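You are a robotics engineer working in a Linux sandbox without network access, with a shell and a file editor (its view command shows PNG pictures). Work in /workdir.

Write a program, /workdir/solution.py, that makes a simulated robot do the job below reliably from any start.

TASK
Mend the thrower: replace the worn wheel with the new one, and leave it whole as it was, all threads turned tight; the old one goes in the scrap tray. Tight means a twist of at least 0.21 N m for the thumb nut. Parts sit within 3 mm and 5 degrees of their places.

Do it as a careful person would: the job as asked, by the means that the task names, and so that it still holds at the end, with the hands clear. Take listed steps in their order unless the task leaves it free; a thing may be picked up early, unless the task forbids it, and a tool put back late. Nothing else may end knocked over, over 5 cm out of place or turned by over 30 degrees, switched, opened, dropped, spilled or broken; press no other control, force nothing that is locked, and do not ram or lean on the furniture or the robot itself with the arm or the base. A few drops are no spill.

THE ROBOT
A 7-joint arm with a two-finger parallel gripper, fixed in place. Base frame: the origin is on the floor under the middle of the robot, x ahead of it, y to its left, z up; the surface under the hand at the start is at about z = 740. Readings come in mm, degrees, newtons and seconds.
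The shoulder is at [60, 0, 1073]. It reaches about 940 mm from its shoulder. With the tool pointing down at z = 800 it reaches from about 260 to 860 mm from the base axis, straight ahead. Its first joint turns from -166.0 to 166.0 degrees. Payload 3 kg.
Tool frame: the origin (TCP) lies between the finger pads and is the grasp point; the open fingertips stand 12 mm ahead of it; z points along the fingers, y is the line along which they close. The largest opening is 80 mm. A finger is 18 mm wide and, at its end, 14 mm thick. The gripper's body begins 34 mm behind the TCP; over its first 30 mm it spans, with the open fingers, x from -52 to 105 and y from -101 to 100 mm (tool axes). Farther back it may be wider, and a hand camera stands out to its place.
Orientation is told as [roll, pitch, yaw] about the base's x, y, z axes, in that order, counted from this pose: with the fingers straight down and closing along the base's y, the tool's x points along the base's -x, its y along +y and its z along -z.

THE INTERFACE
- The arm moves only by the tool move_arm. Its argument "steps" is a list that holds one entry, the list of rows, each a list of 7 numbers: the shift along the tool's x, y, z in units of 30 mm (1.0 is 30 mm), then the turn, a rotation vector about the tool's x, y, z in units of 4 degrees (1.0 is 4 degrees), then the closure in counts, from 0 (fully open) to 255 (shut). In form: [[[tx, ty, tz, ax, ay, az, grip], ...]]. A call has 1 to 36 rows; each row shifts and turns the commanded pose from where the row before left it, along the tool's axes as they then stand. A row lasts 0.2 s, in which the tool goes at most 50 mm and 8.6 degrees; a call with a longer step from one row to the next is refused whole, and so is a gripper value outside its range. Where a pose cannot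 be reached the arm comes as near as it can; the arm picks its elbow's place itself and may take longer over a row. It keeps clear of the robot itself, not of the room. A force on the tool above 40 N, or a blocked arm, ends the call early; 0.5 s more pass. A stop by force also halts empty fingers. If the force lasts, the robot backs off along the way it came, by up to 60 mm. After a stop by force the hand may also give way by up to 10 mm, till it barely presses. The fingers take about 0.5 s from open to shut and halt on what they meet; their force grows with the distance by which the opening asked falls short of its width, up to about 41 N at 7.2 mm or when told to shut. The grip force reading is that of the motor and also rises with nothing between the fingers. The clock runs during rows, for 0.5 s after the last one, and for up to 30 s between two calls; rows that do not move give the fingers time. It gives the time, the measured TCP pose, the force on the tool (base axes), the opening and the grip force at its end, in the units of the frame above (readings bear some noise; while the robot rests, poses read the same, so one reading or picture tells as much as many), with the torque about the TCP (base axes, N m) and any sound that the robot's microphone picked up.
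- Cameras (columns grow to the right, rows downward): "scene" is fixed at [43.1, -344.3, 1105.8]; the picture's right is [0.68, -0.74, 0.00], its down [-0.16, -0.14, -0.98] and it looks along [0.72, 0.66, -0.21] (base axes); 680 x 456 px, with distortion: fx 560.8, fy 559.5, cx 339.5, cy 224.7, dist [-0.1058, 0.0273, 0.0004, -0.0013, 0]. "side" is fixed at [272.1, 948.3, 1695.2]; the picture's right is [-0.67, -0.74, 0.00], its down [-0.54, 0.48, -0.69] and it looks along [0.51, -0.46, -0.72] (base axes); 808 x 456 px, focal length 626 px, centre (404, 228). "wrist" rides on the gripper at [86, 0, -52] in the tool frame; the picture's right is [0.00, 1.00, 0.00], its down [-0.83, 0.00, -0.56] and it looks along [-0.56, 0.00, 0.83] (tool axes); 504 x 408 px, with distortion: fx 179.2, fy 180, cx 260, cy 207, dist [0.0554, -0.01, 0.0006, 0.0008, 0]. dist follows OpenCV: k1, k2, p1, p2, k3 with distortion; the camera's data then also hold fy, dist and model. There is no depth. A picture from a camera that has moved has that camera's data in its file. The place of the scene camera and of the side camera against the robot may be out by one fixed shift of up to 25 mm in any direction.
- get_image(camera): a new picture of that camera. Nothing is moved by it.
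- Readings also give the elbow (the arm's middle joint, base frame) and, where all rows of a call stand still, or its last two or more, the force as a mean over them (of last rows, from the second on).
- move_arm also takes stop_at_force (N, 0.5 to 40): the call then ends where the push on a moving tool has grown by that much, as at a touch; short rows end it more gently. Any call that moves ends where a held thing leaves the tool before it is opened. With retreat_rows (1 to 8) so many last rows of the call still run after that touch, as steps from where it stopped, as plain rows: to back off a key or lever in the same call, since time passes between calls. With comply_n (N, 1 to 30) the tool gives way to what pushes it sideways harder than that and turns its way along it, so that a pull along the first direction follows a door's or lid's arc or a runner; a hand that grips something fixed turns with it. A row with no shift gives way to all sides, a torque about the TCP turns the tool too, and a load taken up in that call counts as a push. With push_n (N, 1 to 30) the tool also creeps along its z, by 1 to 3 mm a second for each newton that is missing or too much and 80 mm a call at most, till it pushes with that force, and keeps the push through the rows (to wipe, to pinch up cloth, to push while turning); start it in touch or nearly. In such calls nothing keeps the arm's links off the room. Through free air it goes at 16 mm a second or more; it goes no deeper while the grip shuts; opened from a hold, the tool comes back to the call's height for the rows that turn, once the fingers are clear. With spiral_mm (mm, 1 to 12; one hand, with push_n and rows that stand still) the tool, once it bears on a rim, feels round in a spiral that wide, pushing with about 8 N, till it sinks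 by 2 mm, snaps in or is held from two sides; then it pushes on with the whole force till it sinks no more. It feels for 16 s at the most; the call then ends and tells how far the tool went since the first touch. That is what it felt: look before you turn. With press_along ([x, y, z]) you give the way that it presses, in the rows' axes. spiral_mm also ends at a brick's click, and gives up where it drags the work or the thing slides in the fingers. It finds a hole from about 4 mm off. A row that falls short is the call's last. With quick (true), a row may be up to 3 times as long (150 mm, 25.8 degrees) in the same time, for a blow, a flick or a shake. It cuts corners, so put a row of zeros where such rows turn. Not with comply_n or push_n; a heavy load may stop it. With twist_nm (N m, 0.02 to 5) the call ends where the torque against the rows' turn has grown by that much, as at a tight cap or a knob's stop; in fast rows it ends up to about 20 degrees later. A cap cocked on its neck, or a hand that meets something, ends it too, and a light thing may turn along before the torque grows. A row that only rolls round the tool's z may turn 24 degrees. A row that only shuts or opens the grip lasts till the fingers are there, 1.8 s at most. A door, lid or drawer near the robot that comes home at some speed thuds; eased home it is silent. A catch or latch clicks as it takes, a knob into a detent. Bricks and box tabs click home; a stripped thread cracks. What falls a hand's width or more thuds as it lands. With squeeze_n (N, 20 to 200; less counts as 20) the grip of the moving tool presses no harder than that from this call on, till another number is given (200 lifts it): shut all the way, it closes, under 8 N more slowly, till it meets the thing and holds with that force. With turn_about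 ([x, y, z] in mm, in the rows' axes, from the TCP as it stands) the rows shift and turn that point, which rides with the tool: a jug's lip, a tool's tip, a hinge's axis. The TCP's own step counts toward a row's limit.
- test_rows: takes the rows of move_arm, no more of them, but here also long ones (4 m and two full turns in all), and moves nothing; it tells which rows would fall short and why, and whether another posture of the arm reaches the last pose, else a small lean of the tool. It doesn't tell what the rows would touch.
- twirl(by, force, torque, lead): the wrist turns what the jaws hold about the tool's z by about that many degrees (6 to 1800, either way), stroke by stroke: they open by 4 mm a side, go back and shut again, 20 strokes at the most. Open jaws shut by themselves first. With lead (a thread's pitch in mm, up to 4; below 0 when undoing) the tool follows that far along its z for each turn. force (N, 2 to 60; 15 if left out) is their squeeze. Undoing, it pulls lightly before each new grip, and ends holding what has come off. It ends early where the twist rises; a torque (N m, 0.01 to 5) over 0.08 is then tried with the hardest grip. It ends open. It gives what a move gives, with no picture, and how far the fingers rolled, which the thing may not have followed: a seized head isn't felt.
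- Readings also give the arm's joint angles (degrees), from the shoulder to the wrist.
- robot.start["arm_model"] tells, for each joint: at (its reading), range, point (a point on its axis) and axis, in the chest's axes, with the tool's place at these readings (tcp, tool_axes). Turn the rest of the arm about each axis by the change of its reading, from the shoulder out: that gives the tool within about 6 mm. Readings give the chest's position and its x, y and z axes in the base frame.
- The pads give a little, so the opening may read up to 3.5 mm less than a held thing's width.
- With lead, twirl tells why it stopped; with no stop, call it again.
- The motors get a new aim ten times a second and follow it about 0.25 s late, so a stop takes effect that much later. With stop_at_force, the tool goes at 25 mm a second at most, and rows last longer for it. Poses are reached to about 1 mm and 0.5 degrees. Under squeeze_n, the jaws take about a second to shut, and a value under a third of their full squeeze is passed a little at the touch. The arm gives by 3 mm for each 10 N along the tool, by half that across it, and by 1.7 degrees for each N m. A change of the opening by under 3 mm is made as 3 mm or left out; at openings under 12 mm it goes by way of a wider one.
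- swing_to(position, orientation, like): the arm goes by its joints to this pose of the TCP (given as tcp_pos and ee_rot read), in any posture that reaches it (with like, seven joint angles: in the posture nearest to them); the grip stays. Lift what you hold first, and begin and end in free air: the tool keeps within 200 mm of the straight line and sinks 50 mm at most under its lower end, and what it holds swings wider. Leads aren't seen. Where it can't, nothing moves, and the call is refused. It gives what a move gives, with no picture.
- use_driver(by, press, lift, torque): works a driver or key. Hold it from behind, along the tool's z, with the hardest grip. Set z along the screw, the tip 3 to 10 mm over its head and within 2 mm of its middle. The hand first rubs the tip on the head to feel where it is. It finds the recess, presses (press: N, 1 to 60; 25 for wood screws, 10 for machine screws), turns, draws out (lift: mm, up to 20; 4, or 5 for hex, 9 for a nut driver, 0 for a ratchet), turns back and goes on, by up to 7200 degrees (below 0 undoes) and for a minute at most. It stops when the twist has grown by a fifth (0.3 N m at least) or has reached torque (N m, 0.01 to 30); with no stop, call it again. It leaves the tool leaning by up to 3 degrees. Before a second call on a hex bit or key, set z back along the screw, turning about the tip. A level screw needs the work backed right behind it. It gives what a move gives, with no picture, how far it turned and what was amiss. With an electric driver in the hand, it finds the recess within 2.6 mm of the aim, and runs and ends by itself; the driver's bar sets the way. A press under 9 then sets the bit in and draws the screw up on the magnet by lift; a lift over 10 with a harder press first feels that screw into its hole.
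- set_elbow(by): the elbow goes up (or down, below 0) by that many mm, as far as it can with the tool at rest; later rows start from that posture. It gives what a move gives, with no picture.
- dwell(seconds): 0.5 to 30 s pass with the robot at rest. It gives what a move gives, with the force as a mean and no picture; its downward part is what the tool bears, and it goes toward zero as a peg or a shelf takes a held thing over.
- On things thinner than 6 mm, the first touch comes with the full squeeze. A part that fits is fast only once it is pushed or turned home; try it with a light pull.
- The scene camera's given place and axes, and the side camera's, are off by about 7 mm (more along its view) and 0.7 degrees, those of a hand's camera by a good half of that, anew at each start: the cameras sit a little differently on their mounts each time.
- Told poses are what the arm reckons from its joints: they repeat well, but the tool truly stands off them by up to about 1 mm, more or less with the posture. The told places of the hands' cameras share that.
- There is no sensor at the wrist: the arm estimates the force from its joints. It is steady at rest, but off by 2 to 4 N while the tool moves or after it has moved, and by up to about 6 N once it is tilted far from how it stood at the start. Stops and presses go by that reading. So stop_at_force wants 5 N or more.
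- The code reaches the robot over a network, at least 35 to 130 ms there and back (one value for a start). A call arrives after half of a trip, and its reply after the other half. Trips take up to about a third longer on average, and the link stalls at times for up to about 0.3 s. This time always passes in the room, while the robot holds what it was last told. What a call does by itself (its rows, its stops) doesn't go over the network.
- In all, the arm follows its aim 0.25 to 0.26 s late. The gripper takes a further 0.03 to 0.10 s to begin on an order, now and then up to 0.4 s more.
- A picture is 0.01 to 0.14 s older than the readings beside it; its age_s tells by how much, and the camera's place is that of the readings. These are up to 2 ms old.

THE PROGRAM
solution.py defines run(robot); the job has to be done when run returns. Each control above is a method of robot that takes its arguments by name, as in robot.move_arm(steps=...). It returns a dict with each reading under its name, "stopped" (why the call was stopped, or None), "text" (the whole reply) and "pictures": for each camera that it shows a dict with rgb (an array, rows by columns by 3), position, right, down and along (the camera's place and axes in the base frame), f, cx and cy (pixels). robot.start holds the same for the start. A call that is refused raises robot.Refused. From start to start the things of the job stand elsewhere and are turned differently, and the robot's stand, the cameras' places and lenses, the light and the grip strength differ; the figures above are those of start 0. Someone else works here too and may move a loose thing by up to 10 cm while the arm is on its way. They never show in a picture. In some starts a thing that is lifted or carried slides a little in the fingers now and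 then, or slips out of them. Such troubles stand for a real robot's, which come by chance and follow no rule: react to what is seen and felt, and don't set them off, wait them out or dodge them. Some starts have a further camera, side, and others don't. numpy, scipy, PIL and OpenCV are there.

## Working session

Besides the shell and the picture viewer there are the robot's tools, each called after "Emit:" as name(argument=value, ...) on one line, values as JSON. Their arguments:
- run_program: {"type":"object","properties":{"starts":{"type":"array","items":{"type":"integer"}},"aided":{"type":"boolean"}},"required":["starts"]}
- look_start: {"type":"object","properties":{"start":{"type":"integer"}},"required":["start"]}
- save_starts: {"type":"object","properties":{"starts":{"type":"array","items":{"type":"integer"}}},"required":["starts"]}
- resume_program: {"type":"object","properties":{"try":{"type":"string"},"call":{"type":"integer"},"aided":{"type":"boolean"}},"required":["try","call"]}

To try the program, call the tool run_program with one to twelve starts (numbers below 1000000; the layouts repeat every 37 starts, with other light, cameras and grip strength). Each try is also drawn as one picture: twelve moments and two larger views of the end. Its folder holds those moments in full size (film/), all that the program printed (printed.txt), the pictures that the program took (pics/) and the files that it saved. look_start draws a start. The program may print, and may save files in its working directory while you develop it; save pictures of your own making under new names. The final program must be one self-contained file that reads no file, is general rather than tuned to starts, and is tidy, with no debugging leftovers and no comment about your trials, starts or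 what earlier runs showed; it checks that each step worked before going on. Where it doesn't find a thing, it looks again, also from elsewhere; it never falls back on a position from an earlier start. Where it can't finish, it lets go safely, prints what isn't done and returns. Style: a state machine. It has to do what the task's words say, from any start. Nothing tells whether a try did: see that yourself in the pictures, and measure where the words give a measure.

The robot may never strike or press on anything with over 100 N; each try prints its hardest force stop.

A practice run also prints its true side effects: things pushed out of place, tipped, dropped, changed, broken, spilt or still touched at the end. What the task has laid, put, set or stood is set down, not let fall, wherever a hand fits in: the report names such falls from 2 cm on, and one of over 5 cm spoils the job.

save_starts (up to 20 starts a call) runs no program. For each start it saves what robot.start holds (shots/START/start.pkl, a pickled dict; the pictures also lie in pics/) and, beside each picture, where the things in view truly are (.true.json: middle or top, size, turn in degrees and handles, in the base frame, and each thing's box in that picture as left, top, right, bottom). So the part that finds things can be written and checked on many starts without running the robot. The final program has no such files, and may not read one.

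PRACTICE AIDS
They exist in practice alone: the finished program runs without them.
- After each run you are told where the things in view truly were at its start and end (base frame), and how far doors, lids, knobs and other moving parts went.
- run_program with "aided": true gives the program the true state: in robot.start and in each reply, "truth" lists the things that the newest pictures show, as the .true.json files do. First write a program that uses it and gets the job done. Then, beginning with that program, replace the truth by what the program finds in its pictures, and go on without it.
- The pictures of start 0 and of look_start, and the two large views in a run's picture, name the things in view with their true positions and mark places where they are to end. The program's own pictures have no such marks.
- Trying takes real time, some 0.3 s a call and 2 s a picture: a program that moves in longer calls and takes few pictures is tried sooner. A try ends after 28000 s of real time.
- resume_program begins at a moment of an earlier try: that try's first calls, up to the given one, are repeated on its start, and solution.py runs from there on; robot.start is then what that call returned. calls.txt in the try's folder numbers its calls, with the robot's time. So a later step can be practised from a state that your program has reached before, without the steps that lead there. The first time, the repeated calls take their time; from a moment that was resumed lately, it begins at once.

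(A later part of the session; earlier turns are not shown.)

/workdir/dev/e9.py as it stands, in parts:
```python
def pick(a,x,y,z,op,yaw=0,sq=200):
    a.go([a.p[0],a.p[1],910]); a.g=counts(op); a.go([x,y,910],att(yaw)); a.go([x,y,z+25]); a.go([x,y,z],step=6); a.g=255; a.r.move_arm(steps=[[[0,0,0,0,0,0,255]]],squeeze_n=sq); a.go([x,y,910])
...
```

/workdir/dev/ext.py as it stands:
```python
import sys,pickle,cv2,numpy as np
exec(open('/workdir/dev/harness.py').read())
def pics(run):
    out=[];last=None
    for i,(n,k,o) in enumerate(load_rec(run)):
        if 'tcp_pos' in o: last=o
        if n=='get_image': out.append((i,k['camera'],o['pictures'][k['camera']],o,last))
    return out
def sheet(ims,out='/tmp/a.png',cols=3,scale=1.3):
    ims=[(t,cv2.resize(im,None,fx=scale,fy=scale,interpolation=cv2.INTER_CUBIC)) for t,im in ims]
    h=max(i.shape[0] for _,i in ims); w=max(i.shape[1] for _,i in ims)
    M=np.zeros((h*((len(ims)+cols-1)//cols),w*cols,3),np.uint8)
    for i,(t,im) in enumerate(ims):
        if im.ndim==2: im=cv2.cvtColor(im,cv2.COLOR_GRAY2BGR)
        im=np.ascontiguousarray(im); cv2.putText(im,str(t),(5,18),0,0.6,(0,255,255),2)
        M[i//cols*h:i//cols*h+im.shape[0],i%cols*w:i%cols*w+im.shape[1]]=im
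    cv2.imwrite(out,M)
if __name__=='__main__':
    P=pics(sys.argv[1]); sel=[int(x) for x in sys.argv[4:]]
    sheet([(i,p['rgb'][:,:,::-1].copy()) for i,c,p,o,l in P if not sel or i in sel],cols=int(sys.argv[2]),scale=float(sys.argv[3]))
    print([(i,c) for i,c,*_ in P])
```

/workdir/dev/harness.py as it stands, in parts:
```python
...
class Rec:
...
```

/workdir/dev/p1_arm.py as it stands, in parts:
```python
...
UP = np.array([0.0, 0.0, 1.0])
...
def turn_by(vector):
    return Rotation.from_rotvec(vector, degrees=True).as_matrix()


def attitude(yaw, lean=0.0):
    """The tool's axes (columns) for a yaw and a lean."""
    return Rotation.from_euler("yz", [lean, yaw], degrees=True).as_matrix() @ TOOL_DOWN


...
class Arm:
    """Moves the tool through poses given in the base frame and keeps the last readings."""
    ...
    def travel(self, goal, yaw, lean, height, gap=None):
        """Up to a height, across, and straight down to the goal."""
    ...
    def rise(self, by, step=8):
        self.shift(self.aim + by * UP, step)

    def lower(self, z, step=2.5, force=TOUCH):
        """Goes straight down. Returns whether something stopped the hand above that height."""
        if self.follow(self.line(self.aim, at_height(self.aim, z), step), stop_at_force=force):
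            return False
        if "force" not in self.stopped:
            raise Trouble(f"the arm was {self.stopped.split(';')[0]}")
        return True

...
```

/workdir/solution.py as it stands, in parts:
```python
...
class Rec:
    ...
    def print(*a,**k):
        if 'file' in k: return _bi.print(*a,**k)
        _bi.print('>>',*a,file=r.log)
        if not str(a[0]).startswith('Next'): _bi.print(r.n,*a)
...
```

```bash
cd /workdir; cat > dev/lg.sh <<'EOF'
#!/bin/bash
# lg.sh RUN from to [width]
awk -v a=$2 -v b=$3 '{ if ($1+0==$1) n=$1; if (n>=a && n<=b) print }' /workdir/runs/$1/log.txt | cut -c1-${4:-230}
EOF
chmod +x dev/lg.sh; dev/lg.sh 017_start1 124 140; echo; dev/lg.sh 017_start10 124 142; echo; dev/lg.sh 017_start4 76 92
```

```text
124 take_spacer/park/let_go/look PIC brass spacer [95.0, 620.0, 744.0] y-43 t0
>> Next: put the worn wheel in the scrap tray.
125 scrap_wheel/take_off_shaft/travel 368.4 16 p 286.7 631.2 846.3 r 0.1 0.1 45.1 F 0.7 1.9 -0.5 Mz 0.06 op 74.0 0.1  
126 scrap_wheel/take_off_shaft/take/shift 369.4 2 p 286.9 631.0 844.4 r 0.1 0.1 45.1 F 0.4 0.7 1.4 Mz 0.08 op 74.0 0.0  
127 scrap_wheel/take_off_shaft/take/lower 371.1 6 p 286.6 631.8 817.8 r 0.1 0.1 45.1 F 0.9 0.8 0.6 Mz 0.12 op 74.0 0.2 stop=12.0  
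128 scrap_wheel/take_off_shaft/take/set_gap 372.6 1 p 286.6 631.7 817.8 r 0.1 0.1 45.1 F 0.7 -0.1 2.8 Mz 0.12 op 55.5 38.1 sque=200  
129 scrap_wheel/take_off_shaft/rise/shift 374.4 6 p 286.6 631.1 829.0 r 0.1 0.1 45.1 F 1.7 1.7 -1.4 Mz 0.1 op 55.5 37.5  
130 scrap_wheel/take_off_shaft/rise/shift 376.2 6 p 286.8 631.5 876.0 r 0.1 0.1 45.1 F 0.6 0.7 -2.2 Mz 0.01 op 55.5 38.2  
131 scrap_wheel/travel 378.2 14 p 434.5 553.4 924.9 r 0.3 0.1 45.0 F 0.3 1.7 0.1 Mz 0.04 op 0.0 29.0 stopped in row 7: the held thing left the tool thud
>> That did not work: the arm was stopped in row 7: the held thing left the tool.
>> Next: put the worn wheel in the scrap tray.
132 recover/set_gap 379.1 1 p 434.9 553.0 925.3 r 0.3 0.1 44.8 F 0.4 2.2 0.3 Mz 0.0 op 14.0 0.0 sque=200  
133 recover/rise/shift 380.1 2 p 434.9 553.0 925.3 r 0.3 0.1 44.8 F 0.4 2.2 0.3 Mz 0.0 op 14.0 0.0  
134 scrap_wheel/fetch/travel 386.4 28 p 434.9 553.7 826.5 r 0.0 0.0 -133.9 F 1.1 0.3 0.1 Mz 0.1 op 73.3 0.1  
135 scrap_wheel/fetch/look PIC worn wheel [389.0, 577.0, 754.0] y-63 t0
136 scrap_wheel/fetch/search/look_down_on/travel 392.5 26 p 448.5 574.3 985.5 r -0.1 0.2 55.9 F 0.4 0.5 -0.8 Mz 0.0 op 73.3 0.0  
137 scrap_wheel/fetch/search/look_down_on/look PIC 
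138 scrap_wheel/fetch/search/look_down_on/travel 394.1 4 p 420.6 482.4 985.5 r 0.1 -0.2 53.3 F 0.8 1.9 0.0 Mz 0.03 op 73.3 0.1  
139 scrap_wheel/fetch/search/look_down_on/look PIC 
140 scrap_wheel/fetch/search/look_down_on/travel 396.4 7 p 555.1 614.5 984.1 r -0.1 0.2 51.1 F 0.7 0.8 -1.0 Mz 0.0 op 73.3 0.1  

124 take_spacer/park/let_go/look PIC brass spacer [615.0, 230.0, 744.0] y-87 t0
>> Next: put the worn wheel in the scrap tray.
125 scrap_wheel/take_off_shaft/travel 380.1 17 p 599.4 443.2 846.8 r -0.2 -0.1 0.2 F 0.2 -0.6 0.0 Mz 0.06 op 74.0 0.1  
126 scrap_wheel/take_off_shaft/take/shift 381.2 2 p 599.5 443.1 845.8 r -0.2 -0.1 0.2 F 0.5 -0.7 0.4 Mz 0.08 op 74.0 0.0  
127 scrap_wheel/take_off_shaft/take/lower 383.0 6 p 599.8 443.2 817.5 r -0.2 -0.1 0.2 F -1.4 1.3 0.4 Mz -0.09 op 74.0 0.1 stop=12.0  
128 scrap_wheel/take_off_shaft/take/set_gap 384.6 1 p 599.7 443.1 817.5 r 0.0 0.1 0.2 F -1.1 0.7 0.4 Mz -0.1 op 55.9 44.1 sque=200  
129 scrap_wheel/take_off_shaft/rise/shift 386.4 6 p 599.4 443.4 828.8 r 0.1 0.1 0.2 F -0.5 0.4 -0.2 Mz -0.16 op 55.9 44.6  
130 scrap_wheel/take_off_shaft/rise/shift 388.1 6 p 600.0 443.3 876.4 r 0.1 0.0 0.2 F -1.8 -0.1 0.2 Mz -0.09 op 0.0 27.8 stopped in row 6: the held thing left the tool 
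>> That did not work: the arm was stopped in row 6: the held thing left the tool.
>> Next: put the worn wheel in the scrap tray.
131 recover/set_gap 389.1 1 p 599.8 443.1 876.2 r 0.1 0.1 0.2 F -2.1 -1.0 0.8 Mz -0.05 op 14.0 0.1 sque=200  
132 recover/rise/shift 391.0 6 p 600.3 443.2 925.1 r 0.1 0.1 0.2 F -1.9 -1.1 0.5 Mz -0.07 op 14.0 0.1  
133 scrap_wheel/fetch/travel 393.8 10 p 600.4 443.1 826.9 r 0.1 0.1 -30.7 F -2.5 -0.9 1.6 Mz -0.02 op 74.0 0.0  
134 scrap_wheel/fetch/look PIC 
135 scrap_wheel/fetch/search/look_down_on/travel 397.5 14 p 619.0 459.1 984.7 r -0.2 0.1 39.4 F -1.2 -1.3 2.4 Mz -0.01 op 74.0 0.0  
136 scrap_wheel/fetch/search/look_down_on/look PIC 
137 scrap_wheel/fetch/search/look_down_on/travel 399.9 7 p 421.4 418.2 985.2 r 0.0 0.1 49.1 F -1.1 -0.7 0.9 Mz -0.03 op 74.0 0.1  
138 scrap_wheel/fetch/search/look_down_on/look PIC 
139 scrap_wheel/fetch/travel 403.3 12 p 465.5 603.5 827.0 r -0.2 -0.2 46.0 F -0.8 -2.0 0.8 Mz 0.08 op 74.0 0.1  
140 scrap_wheel/fetch/look PIC 
141 scrap_wheel/fetch/search/look_down_on/travel 405.7 7 p 479.9 623.8 985.3 r 0.1 -0.1 56.3 F 0.0 -2.3 -0.1 Mz -0.11 op 74.0 0.0  
142 scrap_wheel/fetch/search/look_down_on/look PIC 

76 undo_nuts/park/let_go/look PIC thumb nut [455.0, 368.0, 752.0] y-97 t0
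>> Next: lift the hood off.
77 lift_hood/look_down_on/travel 300.8 26 p 423.8 575.8 984.8 r -0.3 0.1 57.7 F 1.0 -1.2 -1.3 Mz -0.12 op 46.4 0.0  
78 lift_hood/look_down_on/look PIC drive wheel [600.0, 557.0, 809.0] y-90 t0; worn wheel [600.0, 443.0, 809.0] y-90 t0
79 lift_hood/grip_hood/travel 303.2 7 p 611.6 499.7 957.7 r 0.3 0.2 90.0 F -1.8 0.7 0.1 Mz -0.01 op 40.3 0.1  
80 lift_hood/grip_hood/look PIC 
81 lift_hood/grip_hood/travel 304.8 3 p 611.9 499.7 896.1 r 0.1 0.1 90.0 F 1.6 -1.2 0.4 Mz -0.03 op 40.3 0.1  
82 lift_hood/grip_hood/lower 306.6 6 p 611.7 499.7 868.6 r 0.2 0.1 90.0 F -0.7 0.3 -0.8 Mz -0.26 op 40.3 0.1 stop=12.0  
83 lift_hood/grip_hood/set_gap 307.6 1 p 611.5 499.8 868.8 r 0.1 0.1 90.0 F -1.8 0.3 -0.4 Mz -0.15 op 14.8 44.0 sque=200  
84 lift_hood/rise/shift 309.6 7 p 611.5 499.7 887.6 r 0.3 0.1 90.0 F 0.1 -0.5 -4.8 Mz -0.12 op 14.8 43.6  
85 lift_hood/rise/shift 311.8 8 p 611.9 499.9 968.3 r 0.2 0.1 90.0 F 0.1 0.2 -2.7 Mz -0.18 op 14.8 44.1  
86 lift_hood/park_hood/travel 315.1 13 p 396.8 555.5 869.6 r -0.2 0.1 89.9 F 1.1 -0.2 -2.0 Mz -0.07 op 14.8 44.0  
87 lift_hood/park_hood/steer_hood/held_hood/look PIC blue hood [412.0, 555.0, 817.0] y-90 t1
>> That did not work: the hood hangs askew in the hand.
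>> Next: lift the hood off.
88 recover/park_hood/travel 318.1 11 p 396.1 555.1 869.4 r -0.1 -0.1 90.0 F 0.7 1.3 -0.3 Mz -0.09 op 14.8 44.2  
89 recover/park_hood/steer_hood/held_hood/look PIC blue hood [411.0, 555.0, 817.0] y-90 t0
>> That did not work: the hood hangs askew in the hand.
>> Next: lift the hood off.
90 recover/park_hood/travel 321.2 11 p 396.9 554.8 870.1 r -0.1 -0.2 90.0 F -0.6 0.0 -2.5 Mz 0.0 op 14.8 44.0  
91 recover/park_hood/steer_hood/held_hood/look PIC blue hood [412.0, 555.0, 817.0] y-90 t0
>> That did not work: the hood hangs askew in the hand.
>> Next: lift the hood off.
92 recover/park_hood/travel 324.2 11 p 396.5 554.7 870.5 r -0.2 -0.2 90.0 F 0.4 -0.7 0.6 Mz 0.07 op 0.0 31.1 stopped in row 11: the held thing left the tool 
>> That did not work: the arm was stopped in row 11: the held thing left the tool.
>> Not done: lift the hood off; tell which wheel is worn; pull the shaft cap off; take the spacer off; put the worn wheel in the scrap tray; fit the new wheel; put the spacer back; press the shaft cap on; put the hood back; turn t
>> thrower (array([625.46, 499.83, 855.1 ]), 0.03) mount [ 0.75  1.05 -2.24 -0.08  0.29 -0.28] clock [396. 555. 870.] 92
```

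```bash
cd /workdir; dev/lg.sh 017_start36 232 300 200
```

```text
232 fit_spacer/fetch/travel 563.0 12 p 747.3 227.5 818.0 r 0.1 -0.1 168.2 F 1.6 -1.2 -0.9 Mz -0.14 op 40.9 0.1  
233 fit_spacer/fetch/look PIC 
234 fit_spacer/fetch/take/shift 564.0 3 p 746.9 228.8 809.7 r -1.6 0.1 168.5 F 0.6 3.5 -2.9 Mz 0.09 op 40.9 0.1 stopped in row 2: the force on the tool passed its limit at 60 N (the readings are from 
>> Another look is needed: the arm was stopped in row 2: the force on the tool passed its limit at 60 N (the readings are from after the stop).
235 fit_spacer/fetch/set_gap 564.7 1 p 747.6 228.2 808.5 r -1.1 -0.1 168.3 F 1.8 -1.1 0.5 Mz 0.09 op 40.9 0.1 sque=200 stopped in row 1: the force on the tool passed its limit at 42 N (the readings ar
>> That did not work: the arm was stopped in row 1: the force on the tool passed its limit at 42 N (the readings are from after the stop).
>> Next: put the spacer back.
236 recover/set_gap 565.6 1 p 747.4 228.3 809.3 r -1.1 -0.1 168.3 F 2.8 -0.9 -1.5 Mz 0.05 op 55.0 0.1 sque=200  
237 recover/rise/shift 568.4 11 p 747.5 227.7 926.5 r -1.1 -0.1 168.3 F 1.5 0.6 -0.8 Mz -0.05 op 55.0 0.0  
238 fit_spacer/fetch/travel 570.7 8 p 746.5 227.9 818.6 r 0.0 -0.1 168.3 F 1.7 0.4 0.4 Mz -0.21 op 40.9 0.1  
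239 fit_spacer/fetch/look PIC 
240 fit_spacer/fetch/take/shift 571.7 3 p 747.6 227.7 810.3 r -0.2 0.0 168.3 F -0.2 -3.2 1.7 Mz 0.04 op 40.9 0.0 stopped in row 2: the force on the tool passed its limit at 70 N (the readings are from
>> Another look is needed: the arm was stopped in row 2: the force on the tool passed its limit at 70 N (the readings are from after the stop).
241 fit_spacer/fetch/set_gap 572.5 1 p 747.5 227.6 810.5 r -0.1 0.0 168.3 F 0.0 -3.3 0.9 Mz 0.01 op 40.9 0.0 sque=200  
242 fit_spacer/fetch/rise/shift 573.8 4 p 747.5 227.4 834.8 r 0.0 -0.1 168.3 F 0.4 0.0 0.0 Mz 0.09 op 40.9 0.0  
243 fit_spacer/fetch/travel 576.9 12 p 747.4 228.1 818.4 r 0.0 -0.1 168.3 F 1.7 0.8 -0.4 Mz -0.06 op 40.9 0.0  
244 fit_spacer/fetch/look PIC 
245 fit_spacer/fetch/take/shift 578.1 3 p 746.6 225.7 780.0 r -0.1 -0.1 168.5 F -0.8 -5.8 -2.7 Mz 0.24 op 40.9 0.1  
246 fit_spacer/fetch/take/lower 579.9 6 p 747.5 226.4 764.8 r -1.2 0.0 168.3 F -1.0 -4.1 1.6 Mz 0.07 op 40.9 0.0 stop=12.0 stopped in row 6: TOUCH 
247 fit_spacer/fetch/take/lower 581.1 3 p 747.3 226.4 759.8 r -1.0 -0.1 168.3 F 0.2 -4.8 -0.6 Mz -0.13 op 40.9 0.1 stop=12.0 stopped in row 3: TOUCH 
>> Another look is needed: something is in the way of the fingers at the spacer.
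248 fit_spacer/fetch/set_gap 581.8 1 p 747.1 225.8 760.8 r -0.5 0.1 168.2 F -0.7 -6.8 0.5 Mz -0.35 op 40.9 0.0 sque=200  
249 fit_spacer/fetch/rise/shift 583.1 4 p 746.6 225.5 781.7 r 0.4 -0.2 168.2 F -0.4 -7.6 -5.0 Mz -0.08 op 40.9 0.1  
250 fit_spacer/fetch/travel 586.4 13 p 747.8 229.3 820.0 r 0.1 0.0 168.3 F 1.3 -0.4 1.4 Mz -0.01 op 40.9 0.0  
251 fit_spacer/fetch/look PIC 
252 fit_spacer/fetch/take/shift 587.5 3 p 748.3 228.9 812.6 r -0.2 0.1 168.4 F 0.7 1.1 0.9 Mz 0.06 op 40.9 0.1 stopped in row 2: the force on the tool passed its limit at 81 N (the readings are from a
>> Another look is needed: the arm was stopped in row 2: the force on the tool passed its limit at 81 N (the readings are from after the stop).
253 fit_spacer/fetch/set_gap 588.2 1 p 748.4 228.8 812.4 r 0.1 0.0 168.3 F 0.1 1.1 0.1 Mz 0.03 op 40.9 0.0 sque=200  
254 fit_spacer/fetch/rise/shift 589.5 4 p 748.4 229.4 836.5 r 0.1 0.0 168.3 F 0.6 0.9 -0.7 Mz -0.17 op 40.9 0.0  
255 fit_spacer/fetch/travel 592.4 11 p 747.0 228.3 818.8 r 0.1 0.0 168.3 F 1.9 0.0 -1.0 Mz -0.03 op 40.9 0.0  
256 fit_spacer/fetch/look PIC 
257 fit_spacer/fetch/take/shift 593.4 3 p 747.3 228.6 811.5 r -0.1 0.0 168.3 F 1.9 -0.3 -0.2 Mz 0.05 op 40.9 0.1 stopped in row 2: the force on the tool passed its limit at 52 N (the readings are from
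>> Another look is needed: the arm was stopped in row 2: the force on the tool passed its limit at 52 N (the readings are from after the stop).
258 fit_spacer/fetch/set_gap 594.2 1 p 747.2 228.6 811.7 r 0.0 0.0 168.3 F 1.8 -0.2 0.2 Mz 0.04 op 40.9 0.1 sque=200  
259 fit_spacer/fetch/rise/shift 595.5 4 p 747.0 228.7 836.1 r 0.1 0.0 168.3 F 1.7 -1.0 -1.4 Mz -0.06 op 40.9 0.0  
260 fit_spacer/fetch/travel 598.4 11 p 747.2 227.9 817.9 r 0.1 0.0 168.3 F 0.1 -0.7 -0.3 Mz -0.06 op 40.9 0.0  
261 fit_spacer/fetch/look PIC 
262 fit_spacer/fetch/take/shift 599.6 3 p 750.2 227.0 806.8 r -1.7 0.9 168.7 F 1.6 0.4 -1.6 Mz 0.06 op 40.9 0.1 stopped in row 3: the force on the tool passed its limit at 90 N (the readings are from 
>> Another look is needed: the arm was stopped in row 3: the force on the tool passed its limit at 90 N (the readings are from after the stop).
263 fit_spacer/fetch/set_gap 600.3 1 p 750.1 227.1 806.6 r -1.6 0.9 168.7 F 2.2 0.0 -1.1 Mz 0.12 op 40.9 0.1 sque=200  
264 fit_spacer/fetch/rise/shift 601.7 4 p 749.8 227.6 830.7 r -1.6 0.9 168.7 F 2.8 -1.8 -1.5 Mz -0.14 op 40.9 0.1  
265 fit_spacer/fetch/travel 604.8 12 p 747.5 228.7 817.8 r 0.2 0.2 168.2 F 1.3 -0.3 -1.3 Mz -0.02 op 40.9 0.0  
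266 fit_spacer/fetch/look PIC 
267 fit_spacer/fetch/take/shift 605.8 3 p 748.1 228.8 812.2 r 0.0 0.3 168.3 F 1.5 -0.6 -0.9 Mz -0.04 op 40.9 0.0 stopped in row 2: the force on the tool passed its limit at 58 N (the readings are from
>> Another look is needed: the arm was stopped in row 2: the force on the tool passed its limit at 58 N (the readings are from after the stop).
268 fit_spacer/fetch/set_gap 606.5 1 p 748.1 228.7 812.2 r 0.0 0.3 168.3 F 1.1 -0.9 -0.1 Mz -0.02 op 40.9 0.1 sque=200  
269 fit_spacer/fetch/rise/shift 607.9 4 p 748.0 228.8 836.4 r 0.2 0.2 168.2 F 0.6 -0.8 -0.9 Mz -0.14 op 40.9 0.1  
270 fit_spacer/fetch/travel 610.7 11 p 747.0 228.1 817.9 r 0.2 0.2 168.2 F 2.6 -1.2 -0.1 Mz -0.21 op 40.9 0.1  
271 fit_spacer/fetch/look PIC 
272 fit_spacer/fetch/take/shift 612.0 3 p 746.4 226.0 780.4 r -0.2 0.2 168.4 F -3.1 -7.0 -0.8 Mz 0.08 op 40.9 0.0  
273 fit_spacer/fetch/take/lower 613.4 6 p 747.3 226.1 772.5 r -0.9 0.3 168.2 F -1.1 -3.3 1.1 Mz 0.03 op 40.9 0.1 stop=12.0 stopped in row 4: TOUCH 
274 fit_spacer/fetch/take/lower 614.6 4 p 747.3 226.4 768.5 r -1.1 0.2 168.4 F -0.9 -4.2 1.5 Mz 0.1 op 40.9 0.0 stop=12.0 stopped in row 3: TOUCH 
>> Another look is needed: something is in the way of the fingers at the spacer.
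275 fit_spacer/fetch/set_gap 615.4 1 p 747.6 226.3 769.0 r -0.7 0.3 168.4 F -3.5 -6.0 2.1 Mz 0.25 op 40.9 0.1 sque=200  
276 fit_spacer/fetch/rise/shift 616.7 4 p 746.2 225.7 789.5 r 0.6 -0.3 168.3 F 0.1 -6.1 -4.3 Mz -0.1 op 40.9 0.0  
277 fit_spacer/fetch/travel 620.0 13 p 747.6 229.0 818.4 r -0.2 0.0 168.4 F 2.2 0.2 -1.5 Mz 0.0 op 40.9 0.1  
278 fit_spacer/fetch/look PIC 
279 fit_spacer/fetch/take/shift 621.4 3 p 747.6 227.1 781.9 r -1.9 -0.1 168.6 F 1.4 0.7 -0.6 Mz -0.01 op 40.9 0.0 stopped in row 3: the force on the tool passed its limit at 178 N (the readings are fr
>> Another look is needed: the arm was stopped in row 3: the force on the tool passed its limit at 178 N (the readings are from after the stop).
280 fit_spacer/fetch/set_gap 622.2 1 p 747.3 226.6 781.0 r -1.4 -0.2 168.6 F 1.3 0.8 0.1 Mz -0.04 op 40.9 0.1 sque=200  
281 fit_spacer/fetch/rise/shift 623.5 4 p 747.6 226.7 805.4 r -1.4 -0.2 168.6 F 0.8 -1.1 -2.2 Mz -0.12 op 40.9 0.1  
282 fit_spacer/fetch/travel 626.6 12 p 746.7 228.2 817.8 r 0.4 0.2 168.5 F -0.6 -1.7 -0.2 Mz -0.07 op 40.9 0.1  
283 fit_spacer/fetch/look PIC 
284 fit_spacer/fetch/take/shift 627.9 3 p 746.9 226.0 780.4 r -0.2 0.1 168.6 F -3.2 -4.1 0.3 Mz 0.03 op 40.9 0.1  
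285 fit_spacer/fetch/take/lower 629.4 6 p 746.8 226.2 765.5 r -0.8 0.0 168.5 F -1.3 -4.5 0.1 Mz 0.16 op 40.9 0.0 stop=12.0 stopped in row 5: TOUCH 
286 fit_spacer/fetch/take/lower 630.6 3 p 747.7 225.9 755.1 r -0.8 0.2 168.4 F -1.0 -7.6 3.0 Mz -0.03 op 40.9 0.1 stop=12.0  
287 fit_spacer/fetch/take/set_gap 631.5 1 p 747.6 225.8 755.1 r -0.7 0.4 168.3 F -1.7 -8.7 2.1 Mz -0.05 op 22.5 45.3 sque=200  
288 fit_spacer/fetch/rise/shift 632.7 3 p 746.0 225.0 764.6 r 0.6 -0.1 168.1 F -0.6 -7.3 -4.7 Mz -0.14 op 22.5 45.4  
289 fit_spacer/bring_over_seat/travel 639.7 32 p 699.8 344.1 864.0 r 0.1 -0.1 0.0 F 1.6 0.1 -0.9 Mz -0.05 op 22.5 45.0  
290 fit_spacer/bring_over_seat/look PIC brass spacer [700.0, 344.0, 854.0] y-159 t2
291 fit_spacer/slip_on/lower 641.8 13 p 699.9 344.0 854.9 r 0.1 -0.1 0.0 F 1.3 -2.1 -0.4 Mz -0.09 op 22.5 45.5 stop=7.0 stopped in row 7: TOUCH 
292 fit_spacer/slip_on/feel_for_hole 644.2 3 p 699.5 343.6 838.3 r 0.1 -0.1 0.0 F 1.1 -1.7 0.0 Mz 0.23 op 22.5 44.8 push=8 spir=4 stopped in row 3: the force on the tool passed its limit at 40 N (the 
293 fit_spacer/slip_on/lower 645.5 3 p 699.6 343.5 838.3 r 0.1 -0.1 0.0 F -0.2 -0.9 -0.6 Mz 0.15 op 22.5 45.5 stop=7.0 stopped in row 3: TOUCH 
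294 fit_spacer/slip_on/feel_for_hole 650.9 3 p 700.0 343.8 838.2 r -0.3 0.1 -0.1 F -0.5 -0.8 0.6 Mz 0.0 op 22.5 45.3 push=8 spir=4 stopped in row 3: it sank and bears again, or is held from two sides 
295 fit_spacer/slip_on/lower 652.1 3 p 700.1 343.7 838.1 r -0.3 0.1 -0.1 F -0.2 0.0 1.0 Mz -0.01 op 22.5 45.2 stop=7.0 stopped in row 3: TOUCH 
296 fit_spacer/leave_on_seat/let_go/set_gap 653.1 1 p 700.1 343.7 838.0 r -0.3 0.1 -0.1 F 1.6 1.0 0.2 Mz 0.02 op 40.5 0.2 sque=200  
297 fit_spacer/leave_on_seat/let_go/rise/shift 654.4 4 p 700.7 344.2 863.2 r -0.3 0.1 -0.1 F 1.8 -0.2 -0.5 Mz -0.07 op 40.5 0.1  
298 fit_spacer/leave_on_seat/let_go/rise/shift 655.6 3 p 700.8 344.1 903.1 r -0.3 0.1 -0.1 F -0.9 -1.8 -0.9 Mz 0.0 op 40.5 0.0  
299 fit_spacer/leave_on_seat/let_go/look PIC brass spacer [700.0, 343.0, 827.0] y-159 t0
>> Next: press the shaft cap on.
300 fit_cap/fetch/travel 659.1 14 p 495.8 329.2 818.9 r 0.2 0.0 -42.9 F 2.1 0.1 -2.8 Mz 0.01 op 36.6 0.1  
```

```bash
cd /workdir; dev/lg.sh 017_start36 1 233 250 | grep -E "PIC.*(spacer|hood)|>>"; dev/lg.sh 017_start36 224 232; dev/lg.sh 017_start36 372 400 200; cd dev; python ext.py 017_start36 2 1.3 229 231 233 384
```

```text
2 survey/find_thrower/look_down_on/look PIC drive wheel [700.0, 457.0, 809.0] y-90 t0; brass spacer [700.0, 457.0, 827.0] y-90 t0; new wheel [842.0, 230.0, 754.0] y-136 t0; blue hood [725.0, 400.0, 831.0] y-90 t0; thumb nut [781.0, 472.0, 867.0] y-90
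>> Next: undo the thumb nuts.
>> Next: lift the hood off.
94 lift_hood/park_hood/steer_hood/held_hood/look PIC blue hood [601.0, 139.0, 831.0] y-90 t0
101 lift_hood/park_hood/release_hood/look PIC blue hood [600.0, 140.0, 788.0] y-90 t0; shaft cap [700.0, 457.0, 839.0] y-90 t0
>> Next: tell which wheel is worn.
103 choose_wheel/look PIC brass spacer [700.0, 343.0, 827.0] y-90 t0; shaft cap [700.0, 343.0, 839.0] y-90 t0
>> Next: pull the shaft cap off.
>> Next: take the spacer off.
125 take_spacer/park/look PIC brass spacer [476.0, 409.0, 821.0] y-85 t1
131 take_spacer/park/let_go/look PIC brass spacer [476.0, 410.0, 744.0] y-85 t0
>> Next: put the worn wheel in the scrap tray.
>> Next: fit the new wheel.
>> Next: put the spacer back.
181 fit_spacer/bring_over_seat/look PIC brass spacer [700.0, 342.0, 850.0] y-106 t0
>> That did not work: the spacer does not go on.
>> Next: put the spacer back.
189 recover/park/look PIC new wheel [700.0, 343.0, 809.0] y30 t0; brass spacer [776.0, 169.0, 819.0] y78 t0
195 recover/park/let_go/look PIC brass spacer [776.0, 169.0, 744.0] y78 t0
>> That did not work: the arm was stopped in row 16: the held thing left the tool.
>> Next: put the spacer back.
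206 fit_spacer/fetch/look PIC brass spacer [748.0, 227.0, 744.0] y10 t0
>> Another look is needed: the arm was stopped in row 3: the force on the tool passed its limit at 98 N (the readings are from after the stop).
>> Another look is needed: the arm was stopped in row 2: the force on the tool passed its limit at 68 N (the readings are from after the stop).
>> Another look is needed: the arm was stopped in row 2: the force on the tool passed its limit at 56 N (the readings are from after the stop).
>> Another look is needed: the arm was stopped in row 3: the force on the tool passed its limit at 82 N (the readings are from after the stop).
>> Another look is needed: the arm was stopped in row 2: the force on the tool passed its limit at 62 N (the readings are from after the stop).
224 fit_spacer/fetch/take/shift 551.6 3 p 751.2 228.5 807.3 r -1.9 1.1 168.7 F 0.4 -0.7 -0.3 Mz 0.02 op 40.9 0.0 stopped in row 3: the force on the tool passed its limit at 82 N (the readings are from after the stop) 
>> Another look is needed: the arm was stopped in row 3: the force on the tool passed its limit at 82 N (the readings are from after the stop).
225 fit_spacer/fetch/set_gap 552.4 1 p 750.8 228.1 806.8 r -1.9 1.1 168.7 F -0.4 -1.2 1.1 Mz 0.02 op 40.9 0.2 sque=200  
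226 fit_spacer/fetch/rise/shift 553.7 4 p 750.9 227.6 830.7 r -1.5 1.0 168.6 F 0.3 0.6 -1.2 Mz -0.05 op 40.9 0.1  
227 fit_spacer/fetch/travel 556.8 12 p 746.5 227.8 817.5 r 0.1 -0.1 168.2 F 1.8 0.7 0.0 Mz -0.04 op 40.9 0.0  
228 fit_spacer/fetch/look PIC 
229 fit_spacer/fetch/take/shift 557.8 3 p 746.8 227.6 810.3 r 0.0 -0.1 168.2 F -0.1 -0.6 -0.5 Mz 0.09 op 40.9 0.1 stopped in row 2: the force on the tool passed its limit at 62 N (the readings are from after the stop) 
>> Another look is needed: the arm was stopped in row 2: the force on the tool passed its limit at 62 N (the readings are from after the stop).
230 fit_spacer/fetch/set_gap 558.5 1 p 746.8 227.5 810.5 r 0.1 -0.1 168.2 F 0.6 -0.3 -0.9 Mz 0.04 op 40.9 0.1 sque=200  
231 fit_spacer/fetch/rise/shift 559.9 4 p 747.1 227.7 835.0 r 0.1 -0.1 168.2 F 0.4 -0.4 -0.4 Mz 0.03 op 40.9 0.0  
232 fit_spacer/fetch/travel 563.0 12 p 747.3 227.5 818.0 r 0.1 -0.1 168.2 F 1.6 -1.2 -0.9 Mz -0.14 op 40.9 0.1  
372 fit_nuts/screw_on/rise/shift 815.9 4 p 780.4 327.6 901.3 r 0.1 -0.1 -72.7 F 0.1 0.7 -3.3 Mz -0.05 op 44.4 0.0  
373 fit_nuts/screw_on/fetch/travel 823.9 36 p 554.8 491.2 864.0 r 0.2 29.8 174.8 F 0.8 -2.0 -0.6 Mz 0.12 op 47.6 0.2  
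374 fit_nuts/screw_on/fetch/travel 825.0 3 p 554.3 491.6 822.4 r 0.2 29.8 174.8 F 1.6 -0.8 -0.7 Mz 0.09 op 47.6 0.0  
375 fit_nuts/screw_on/fetch/look PIC thumb nut [781.0, 328.0, 867.0] y60 t0
376 fit_nuts/screw_on/fetch/take/shift 826.3 3 p 554.1 491.0 785.5 r 0.2 29.8 174.7 F 1.8 -2.8 -0.1 Mz 0.32 op 47.6 0.0  
377 fit_nuts/screw_on/fetch/take/lower 828.0 6 p 554.5 491.2 758.1 r 0.2 29.8 174.7 F 1.8 0.7 -0.8 Mz -0.04 op 47.6 0.0 stop=12.0  
378 fit_nuts/screw_on/fetch/take/set_gap 829.0 1 p 554.5 491.1 757.9 r 0.2 29.8 174.7 F 1.8 0.6 -0.9 Mz -0.04 op 28.3 45.0 sque=200  
379 fit_nuts/screw_on/fetch/rise/shift 830.1 3 p 554.6 490.9 772.5 r 0.2 29.8 174.7 F 1.0 -1.1 -1.8 Mz -0.11 op 28.3 44.8  
380 fit_nuts/screw_on/bring_over_seat/travel 831.5 19 p 554.8 489.9 876.4 r 0.1 29.8 174.7 F 2.1 -1.8 -0.1 Mz 0.09 op 0.0 35.0 stopped in row 5: the held thing left the tool 
>> That did not work: the arm was stopped in row 5: the held thing left the tool.
>> Next: turn the thumb nuts tight.
381 recover/set_gap 832.5 1 p 554.8 490.1 876.9 r 0.1 29.9 174.7 F 2.1 -1.5 -1.1 Mz 0.08 op 14.0 0.0 sque=200  
382 recover/rise/shift 834.2 6 p 554.7 489.7 925.6 r 0.1 29.9 174.7 F 0.0 -1.1 -2.4 Mz 0.05 op 14.0 0.1  
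383 fit_nuts/screw_on/fetch/travel 836.4 8 p 554.6 490.2 822.2 r 0.1 29.9 174.7 F 0.8 -2.2 -2.1 Mz 0.07 op 46.0 0.1  
384 fit_nuts/screw_on/fetch/look PIC thumb nut [572.0, 505.0, 752.0] y-38 t180
385 fit_nuts/screw_on/fetch/travel 839.5 12 p 573.3 503.6 822.4 r 0.1 29.9 174.8 F 0.0 -1.5 -0.7 Mz 0.25 op 46.0 0.1  
386 fit_nuts/screw_on/fetch/look PIC 
387 fit_nuts/screw_on/fetch/take/shift 840.8 3 p 573.7 504.2 786.0 r 0.1 29.9 174.7 F 1.7 -1.4 -0.7 Mz 0.2 op 46.0 0.0  
388 fit_nuts/screw_on/fetch/take/lower 842.6 6 p 574.4 504.1 757.9 r 0.1 29.9 174.7 F 2.0 -2.4 -0.4 Mz 0.06 op 46.0 0.0 stop=12.0  
389 fit_nuts/screw_on/fetch/take/set_gap 843.5 1 p 574.4 503.9 757.9 r 0.1 29.9 174.7 F 2.0 -2.5 -0.3 Mz 0.06 op 28.3 45.3 sque=200  
390 fit_nuts/screw_on/fetch/rise/shift 844.7 3 p 574.1 503.9 772.4 r 0.1 29.9 174.7 F 1.1 -1.2 -2.4 Mz -0.06 op 28.3 44.5  
391 fit_nuts/screw_on/bring_over_seat/travel 849.0 19 p 781.6 471.2 890.2 r 0.0 30.2 -116.0 F -1.0 -0.8 -0.2 Mz -0.19 op 28.3 44.9  
392 fit_nuts/screw_on/bring_over_seat/look PIC thumb nut [781.0, 468.0, 884.0] y32 t180; ball thrower leaflet [1099.0, 689.0, 873.0] y-92 t0
393 fit_nuts/screw_on/slip_on/lower 851.0 7 p 781.6 470.8 882.9 r 0.0 30.1 -116.0 F 0.5 -0.6 0.5 Mz -0.03 op 28.3 44.9 stop=7.0 stopped in row 6: TOUCH 
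394 fit_nuts/screw_on/slip_on/feel_for_hole 868.1 3 p 781.1 469.8 883.1 r 0.7 30.4 -115.8 F 1.3 -2.1 10.3 Mz 0.03 op 28.3 45.0 push=8 spir=4  
395 fit_nuts/screw_on/slip_on/lower 869.4 4 p 780.8 470.7 883.0 r 0.4 30.1 -115.9 F -0.5 -2.6 4.4 Mz -0.07 op 28.3 45.3 stop=7.0 stopped in row 4: TOUCH 
396 fit_nuts/screw_on/slip_on/feel_for_hole 886.6 3 p 779.9 470.8 883.0 r 0.5 30.3 -115.6 F 0.8 -0.6 7.7 Mz -0.05 op 28.3 45.3 push=8 spir=4  
397 fit_nuts/screw_on/slip_on/lower 887.9 4 p 779.3 471.6 882.6 r 0.6 30.5 -115.5 F 1.0 1.2 1.4 Mz -0.11 op 28.3 45.3 stop=7.0 stopped in row 4: TOUCH 
398 fit_nuts/screw_on/slip_on/feel_for_hole 905.1 3 p 778.9 470.6 882.9 r 0.5 30.5 -115.6 F 3.0 -3.6 8.2 Mz -0.15 op 28.3 45.0 push=8 spir=4  
>> That did not work: the thumb nut does not go on.
>> Next: turn the thumb nuts tight.
399 recover/park/travel 908.9 16 p 553.0 411.5 833.0 r 0.4 30.6 179.7 F 1.2 -1.8 0.2 Mz 0.17 op 28.3 44.8  
400 recover/park/look PIC thumb nut [551.0, 411.0, 827.0] y-33 t179
[(2, 'wrist'), (4, 'wrist'), (6, 'wrist'), (8, 'wrist'), (13, 'wrist'), (30, 'wrist'), (36, 'wrist'), (77, 'wrist'), (83, 'wrist'), (85, 'wrist'), (87, 'wrist'), (94, 'wrist'), (101, 'wrist'), (103, 'wrist'), (111, 'wrist'), (117, 'wrist'), (125, 'wrist'), (131, 'wrist'), (139, 'wrist'), (145, 'wrist'), (147, 'wrist'), (153, 'wrist'), (159, 'wrist'), (161, 'wrist'), (167, 'wrist'), (173, 'wrist'), (175, 'wrist'), (181, 'wrist'), (189, 'wrist'), (195, 'wrist'), (197, 'wrist'), (206, 'wrist'), (208, 'wrist'), (213, 'wrist'), (218, 'wrist'), (223, 'wrist'), (228, 'wrist'), (233, 'wrist'), (239, 'wrist'), (244, 'wrist'), (251, 'wrist'), (256, 'wrist'), (261, 'wrist'), (266, 'wrist'), (271, 'wrist'), (278, 'wrist'), (283, 'wrist'), (290, 'wrist'), (299, 'wrist'), (301, 'wrist'), (307, 'wrist'), (314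, 'wrist'), (316, 'wrist'), (322, 'wrist'), (325, 'wrist'), (332, 'wrist'), (334, 'wrist'), (341, 'wrist'), (375, 'wrist'), (384, 'wrist'), (386, 'wrist'), (392, 'wrist'), (400, 'wrist'), (406, 'wrist'), (408, 'wrist'), (414, 'wrist'), (422, 'wrist'), (428, 'wrist'), (430, 'wrist'), (436, 'wrist')]
```

View /workdir/runs/017_start36/film.png

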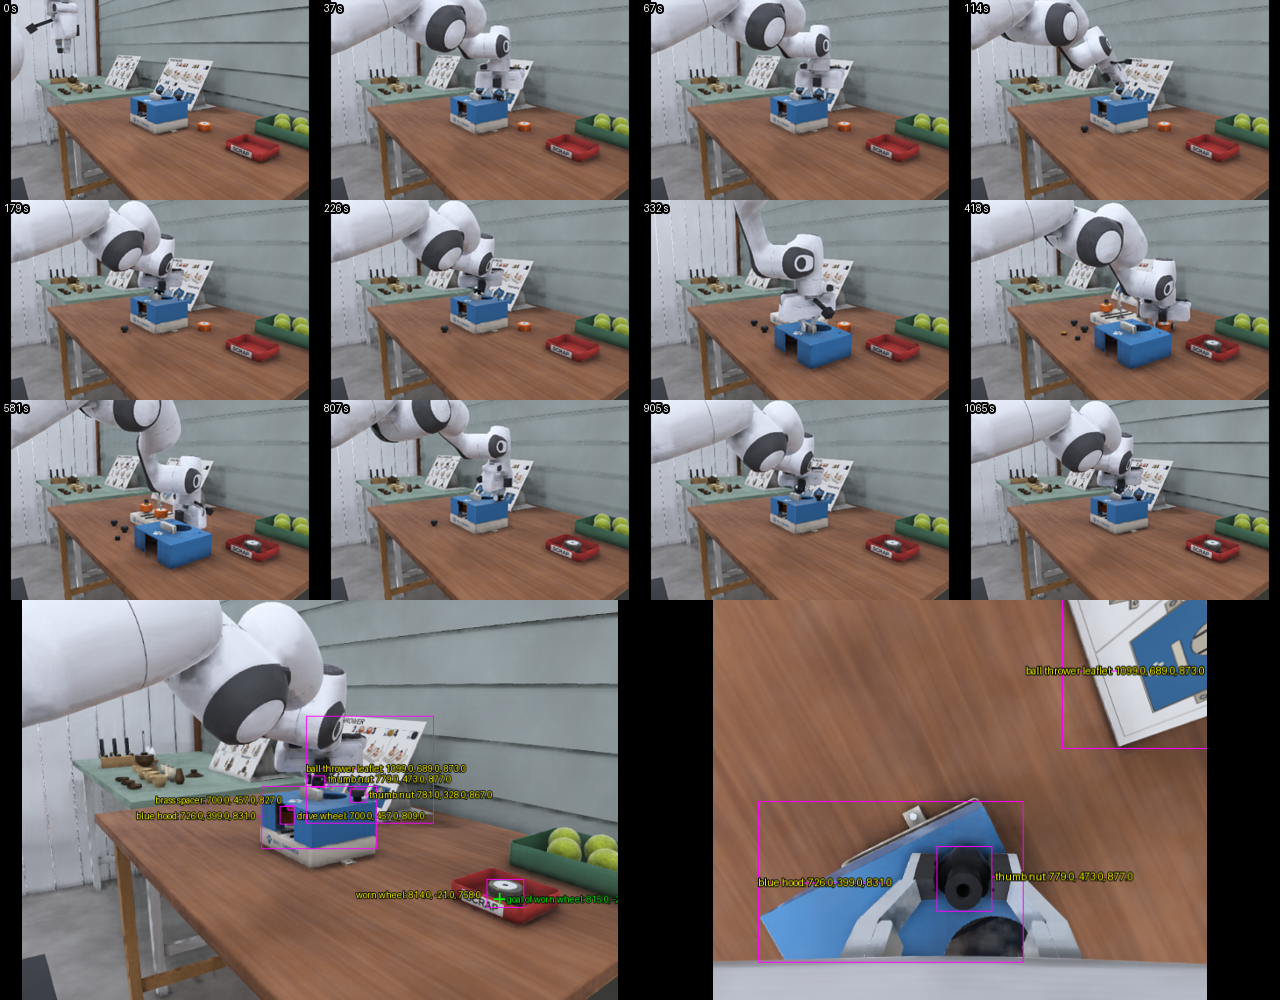

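```bash
cd /workdir/dev; cat > pick.py <<'EOF'
import sys
from ext import *
# pick.py cols scale RUN:call,call ...
ims=[]
for a in sys.argv[3:]:
    run,cs=a.split(':'); P={i:p for i,c,p,o,l in pics(run)}
    for c in cs.split(','): ims.append((run[4:]+' '+c,P[int(c)]['rgb'][:,:,::-1].copy()))
sheet(ims,cols=int(sys.argv[1]),scale=float(sys.argv[2]))
EOF
python pick.py 3 1.15 017_start1:135,137 017_start36:103,206,386 017_start4:87; ./lg.sh 017_start25 186 200 180
```

```text
186 fit_cap/leave_on_seat/let_go/rise/shift 464.8 4 p 650.2 341.6 869.6 r 0.0 0.3 -0.8 F 1.0 -0.2 -0.5 Mz 0.11 op 36.0 0.1  
187 fit_cap/leave_on_seat/let_go/rise/shift 466.0 3 p 650.2 341.6 909.5 r 0.1 0.3 -0.8 F 0.0 -0.4 1.1 Mz 0.12 op 36.0 0.1  
188 fit_cap/leave_on_seat/let_go/look PIC 
>> Next: put the hood back.
189 fit_hood/grip_hood/travel 469.8 15 p 447.4 453.6 914.1 r 0.0 0.0 88.7 F 0.0 0.0 0.5 Mz 0.13 op 40.0 0.1  
190 fit_hood/grip_hood/look PIC 
191 fit_hood/grip_hood/travel 471.3 3 p 446.9 453.8 852.6 r 0.0 0.0 88.7 F -0.4 1.0 1.6 Mz 0.09 op 40.0 0.0  
192 fit_hood/grip_hood/lower 473.0 6 p 447.3 453.9 825.6 r -0.1 0.0 88.7 F -0.5 -0.2 1.0 Mz 0.15 op 40.0 0.0 stop=12.0  
193 fit_hood/grip_hood/set_gap 474.0 1 p 447.3 453.9 825.7 r -0.1 0.0 88.7 F -0.6 -0.2 1.1 Mz 0.17 op 0.0 32.0 sque=200  
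>> That did not work: the hand does not hold the hood.
>> Next: put the hood back.
194 recover/set_gap 475.0 1 p 447.3 453.9 825.7 r -0.1 0.0 88.7 F -0.6 -0.2 1.0 Mz 0.17 op 14.0 0.1 sque=200  
195 recover/rise/shift 477.6 10 p 446.9 453.7 924.7 r -0.1 0.0 88.7 F 0.2 0.2 0.6 Mz 0.19 op 14.0 0.1  
196 fit_hood/grip_hood/travel 479.1 4 p 447.1 453.4 914.4 r -0.1 0.0 88.7 F -0.3 -0.3 1.1 Mz 0.2 op 40.0 0.0  
197 fit_hood/grip_hood/look PIC blue hood [437.0, 547.0, 788.0] y-90 t0
198 fit_hood/grip_hood/travel 481.5 7 p 425.9 547.7 914.4 r 0.1 0.1 89.1 F -0.3 -0.1 0.8 Mz 0.17 op 40.0 0.1  
199 fit_hood/grip_hood/look PIC 
200 fit_hood/grip_hood/travel 483.0 3 p 424.6 546.5 852.9 r 0.0 0.1 89.1 F 0.7 0.4 -0.5 Mz 0.17 op 40.0 0.0  
```

View /tmp/a.png

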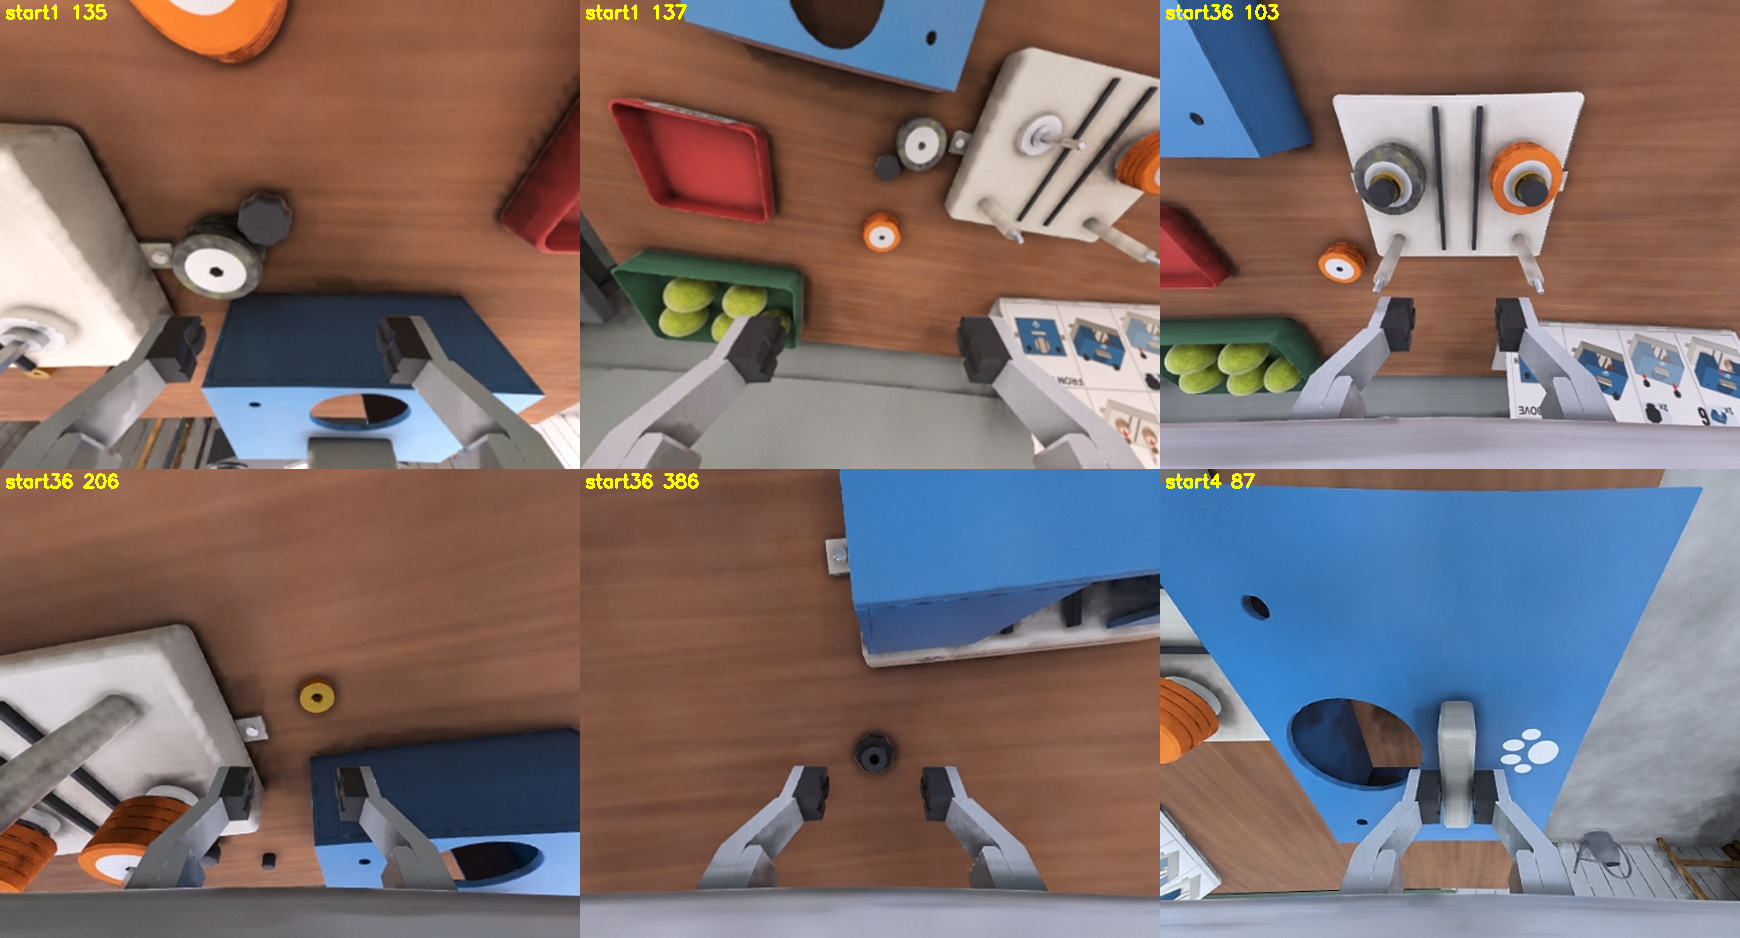

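```bash
cd /workdir/dev; cat > x1.py <<'EOF'
def run(robot):
    r=Rec(robot); arm=Arm(r)
    p=np.array([480,-60,740.])
    arm.travel(p+70*UP,0,0,950,gap=30)
    arm.lower(740); z0=arm.pos[2]-12; print('table',z0)
    for lean in (-15,-20,-25,-30,-35,-45,30,40,45,50,55,60,70):
        arm.travel(p+75*UP,0,lean,815)
        arm.lower(735,step=2.5,force=6)
        print(lean,round(arm.lean,1),round(arm.pos[2]-z0,1),'finger',round(12*np.cos(np.radians(lean))+9*abs(np.sin(np.radians(lean))),1),arm.stopped[:70], r.last['joint angles'])
    arm.travel(p+75*UP,0,0,815)
    for roll in (15,25,35,-25):
        ax=attitude(0)@turn_by((roll,0,0))
        arm.run([(p+90*UP,ax,30)]*2)
        arm.lower(735,step=2.5,force=6)
        print('roll',roll,round(arm.pos[2]-z0,1),'box',round(102*abs(np.sin(np.radians(roll)))-34*np.cos(np.radians(roll)),1),arm.stopped[:70])
        arm.rise(40)
EOF
cat p1_arm.py harness.py x1.py > ../solution.py
```

```text
(no output)
```

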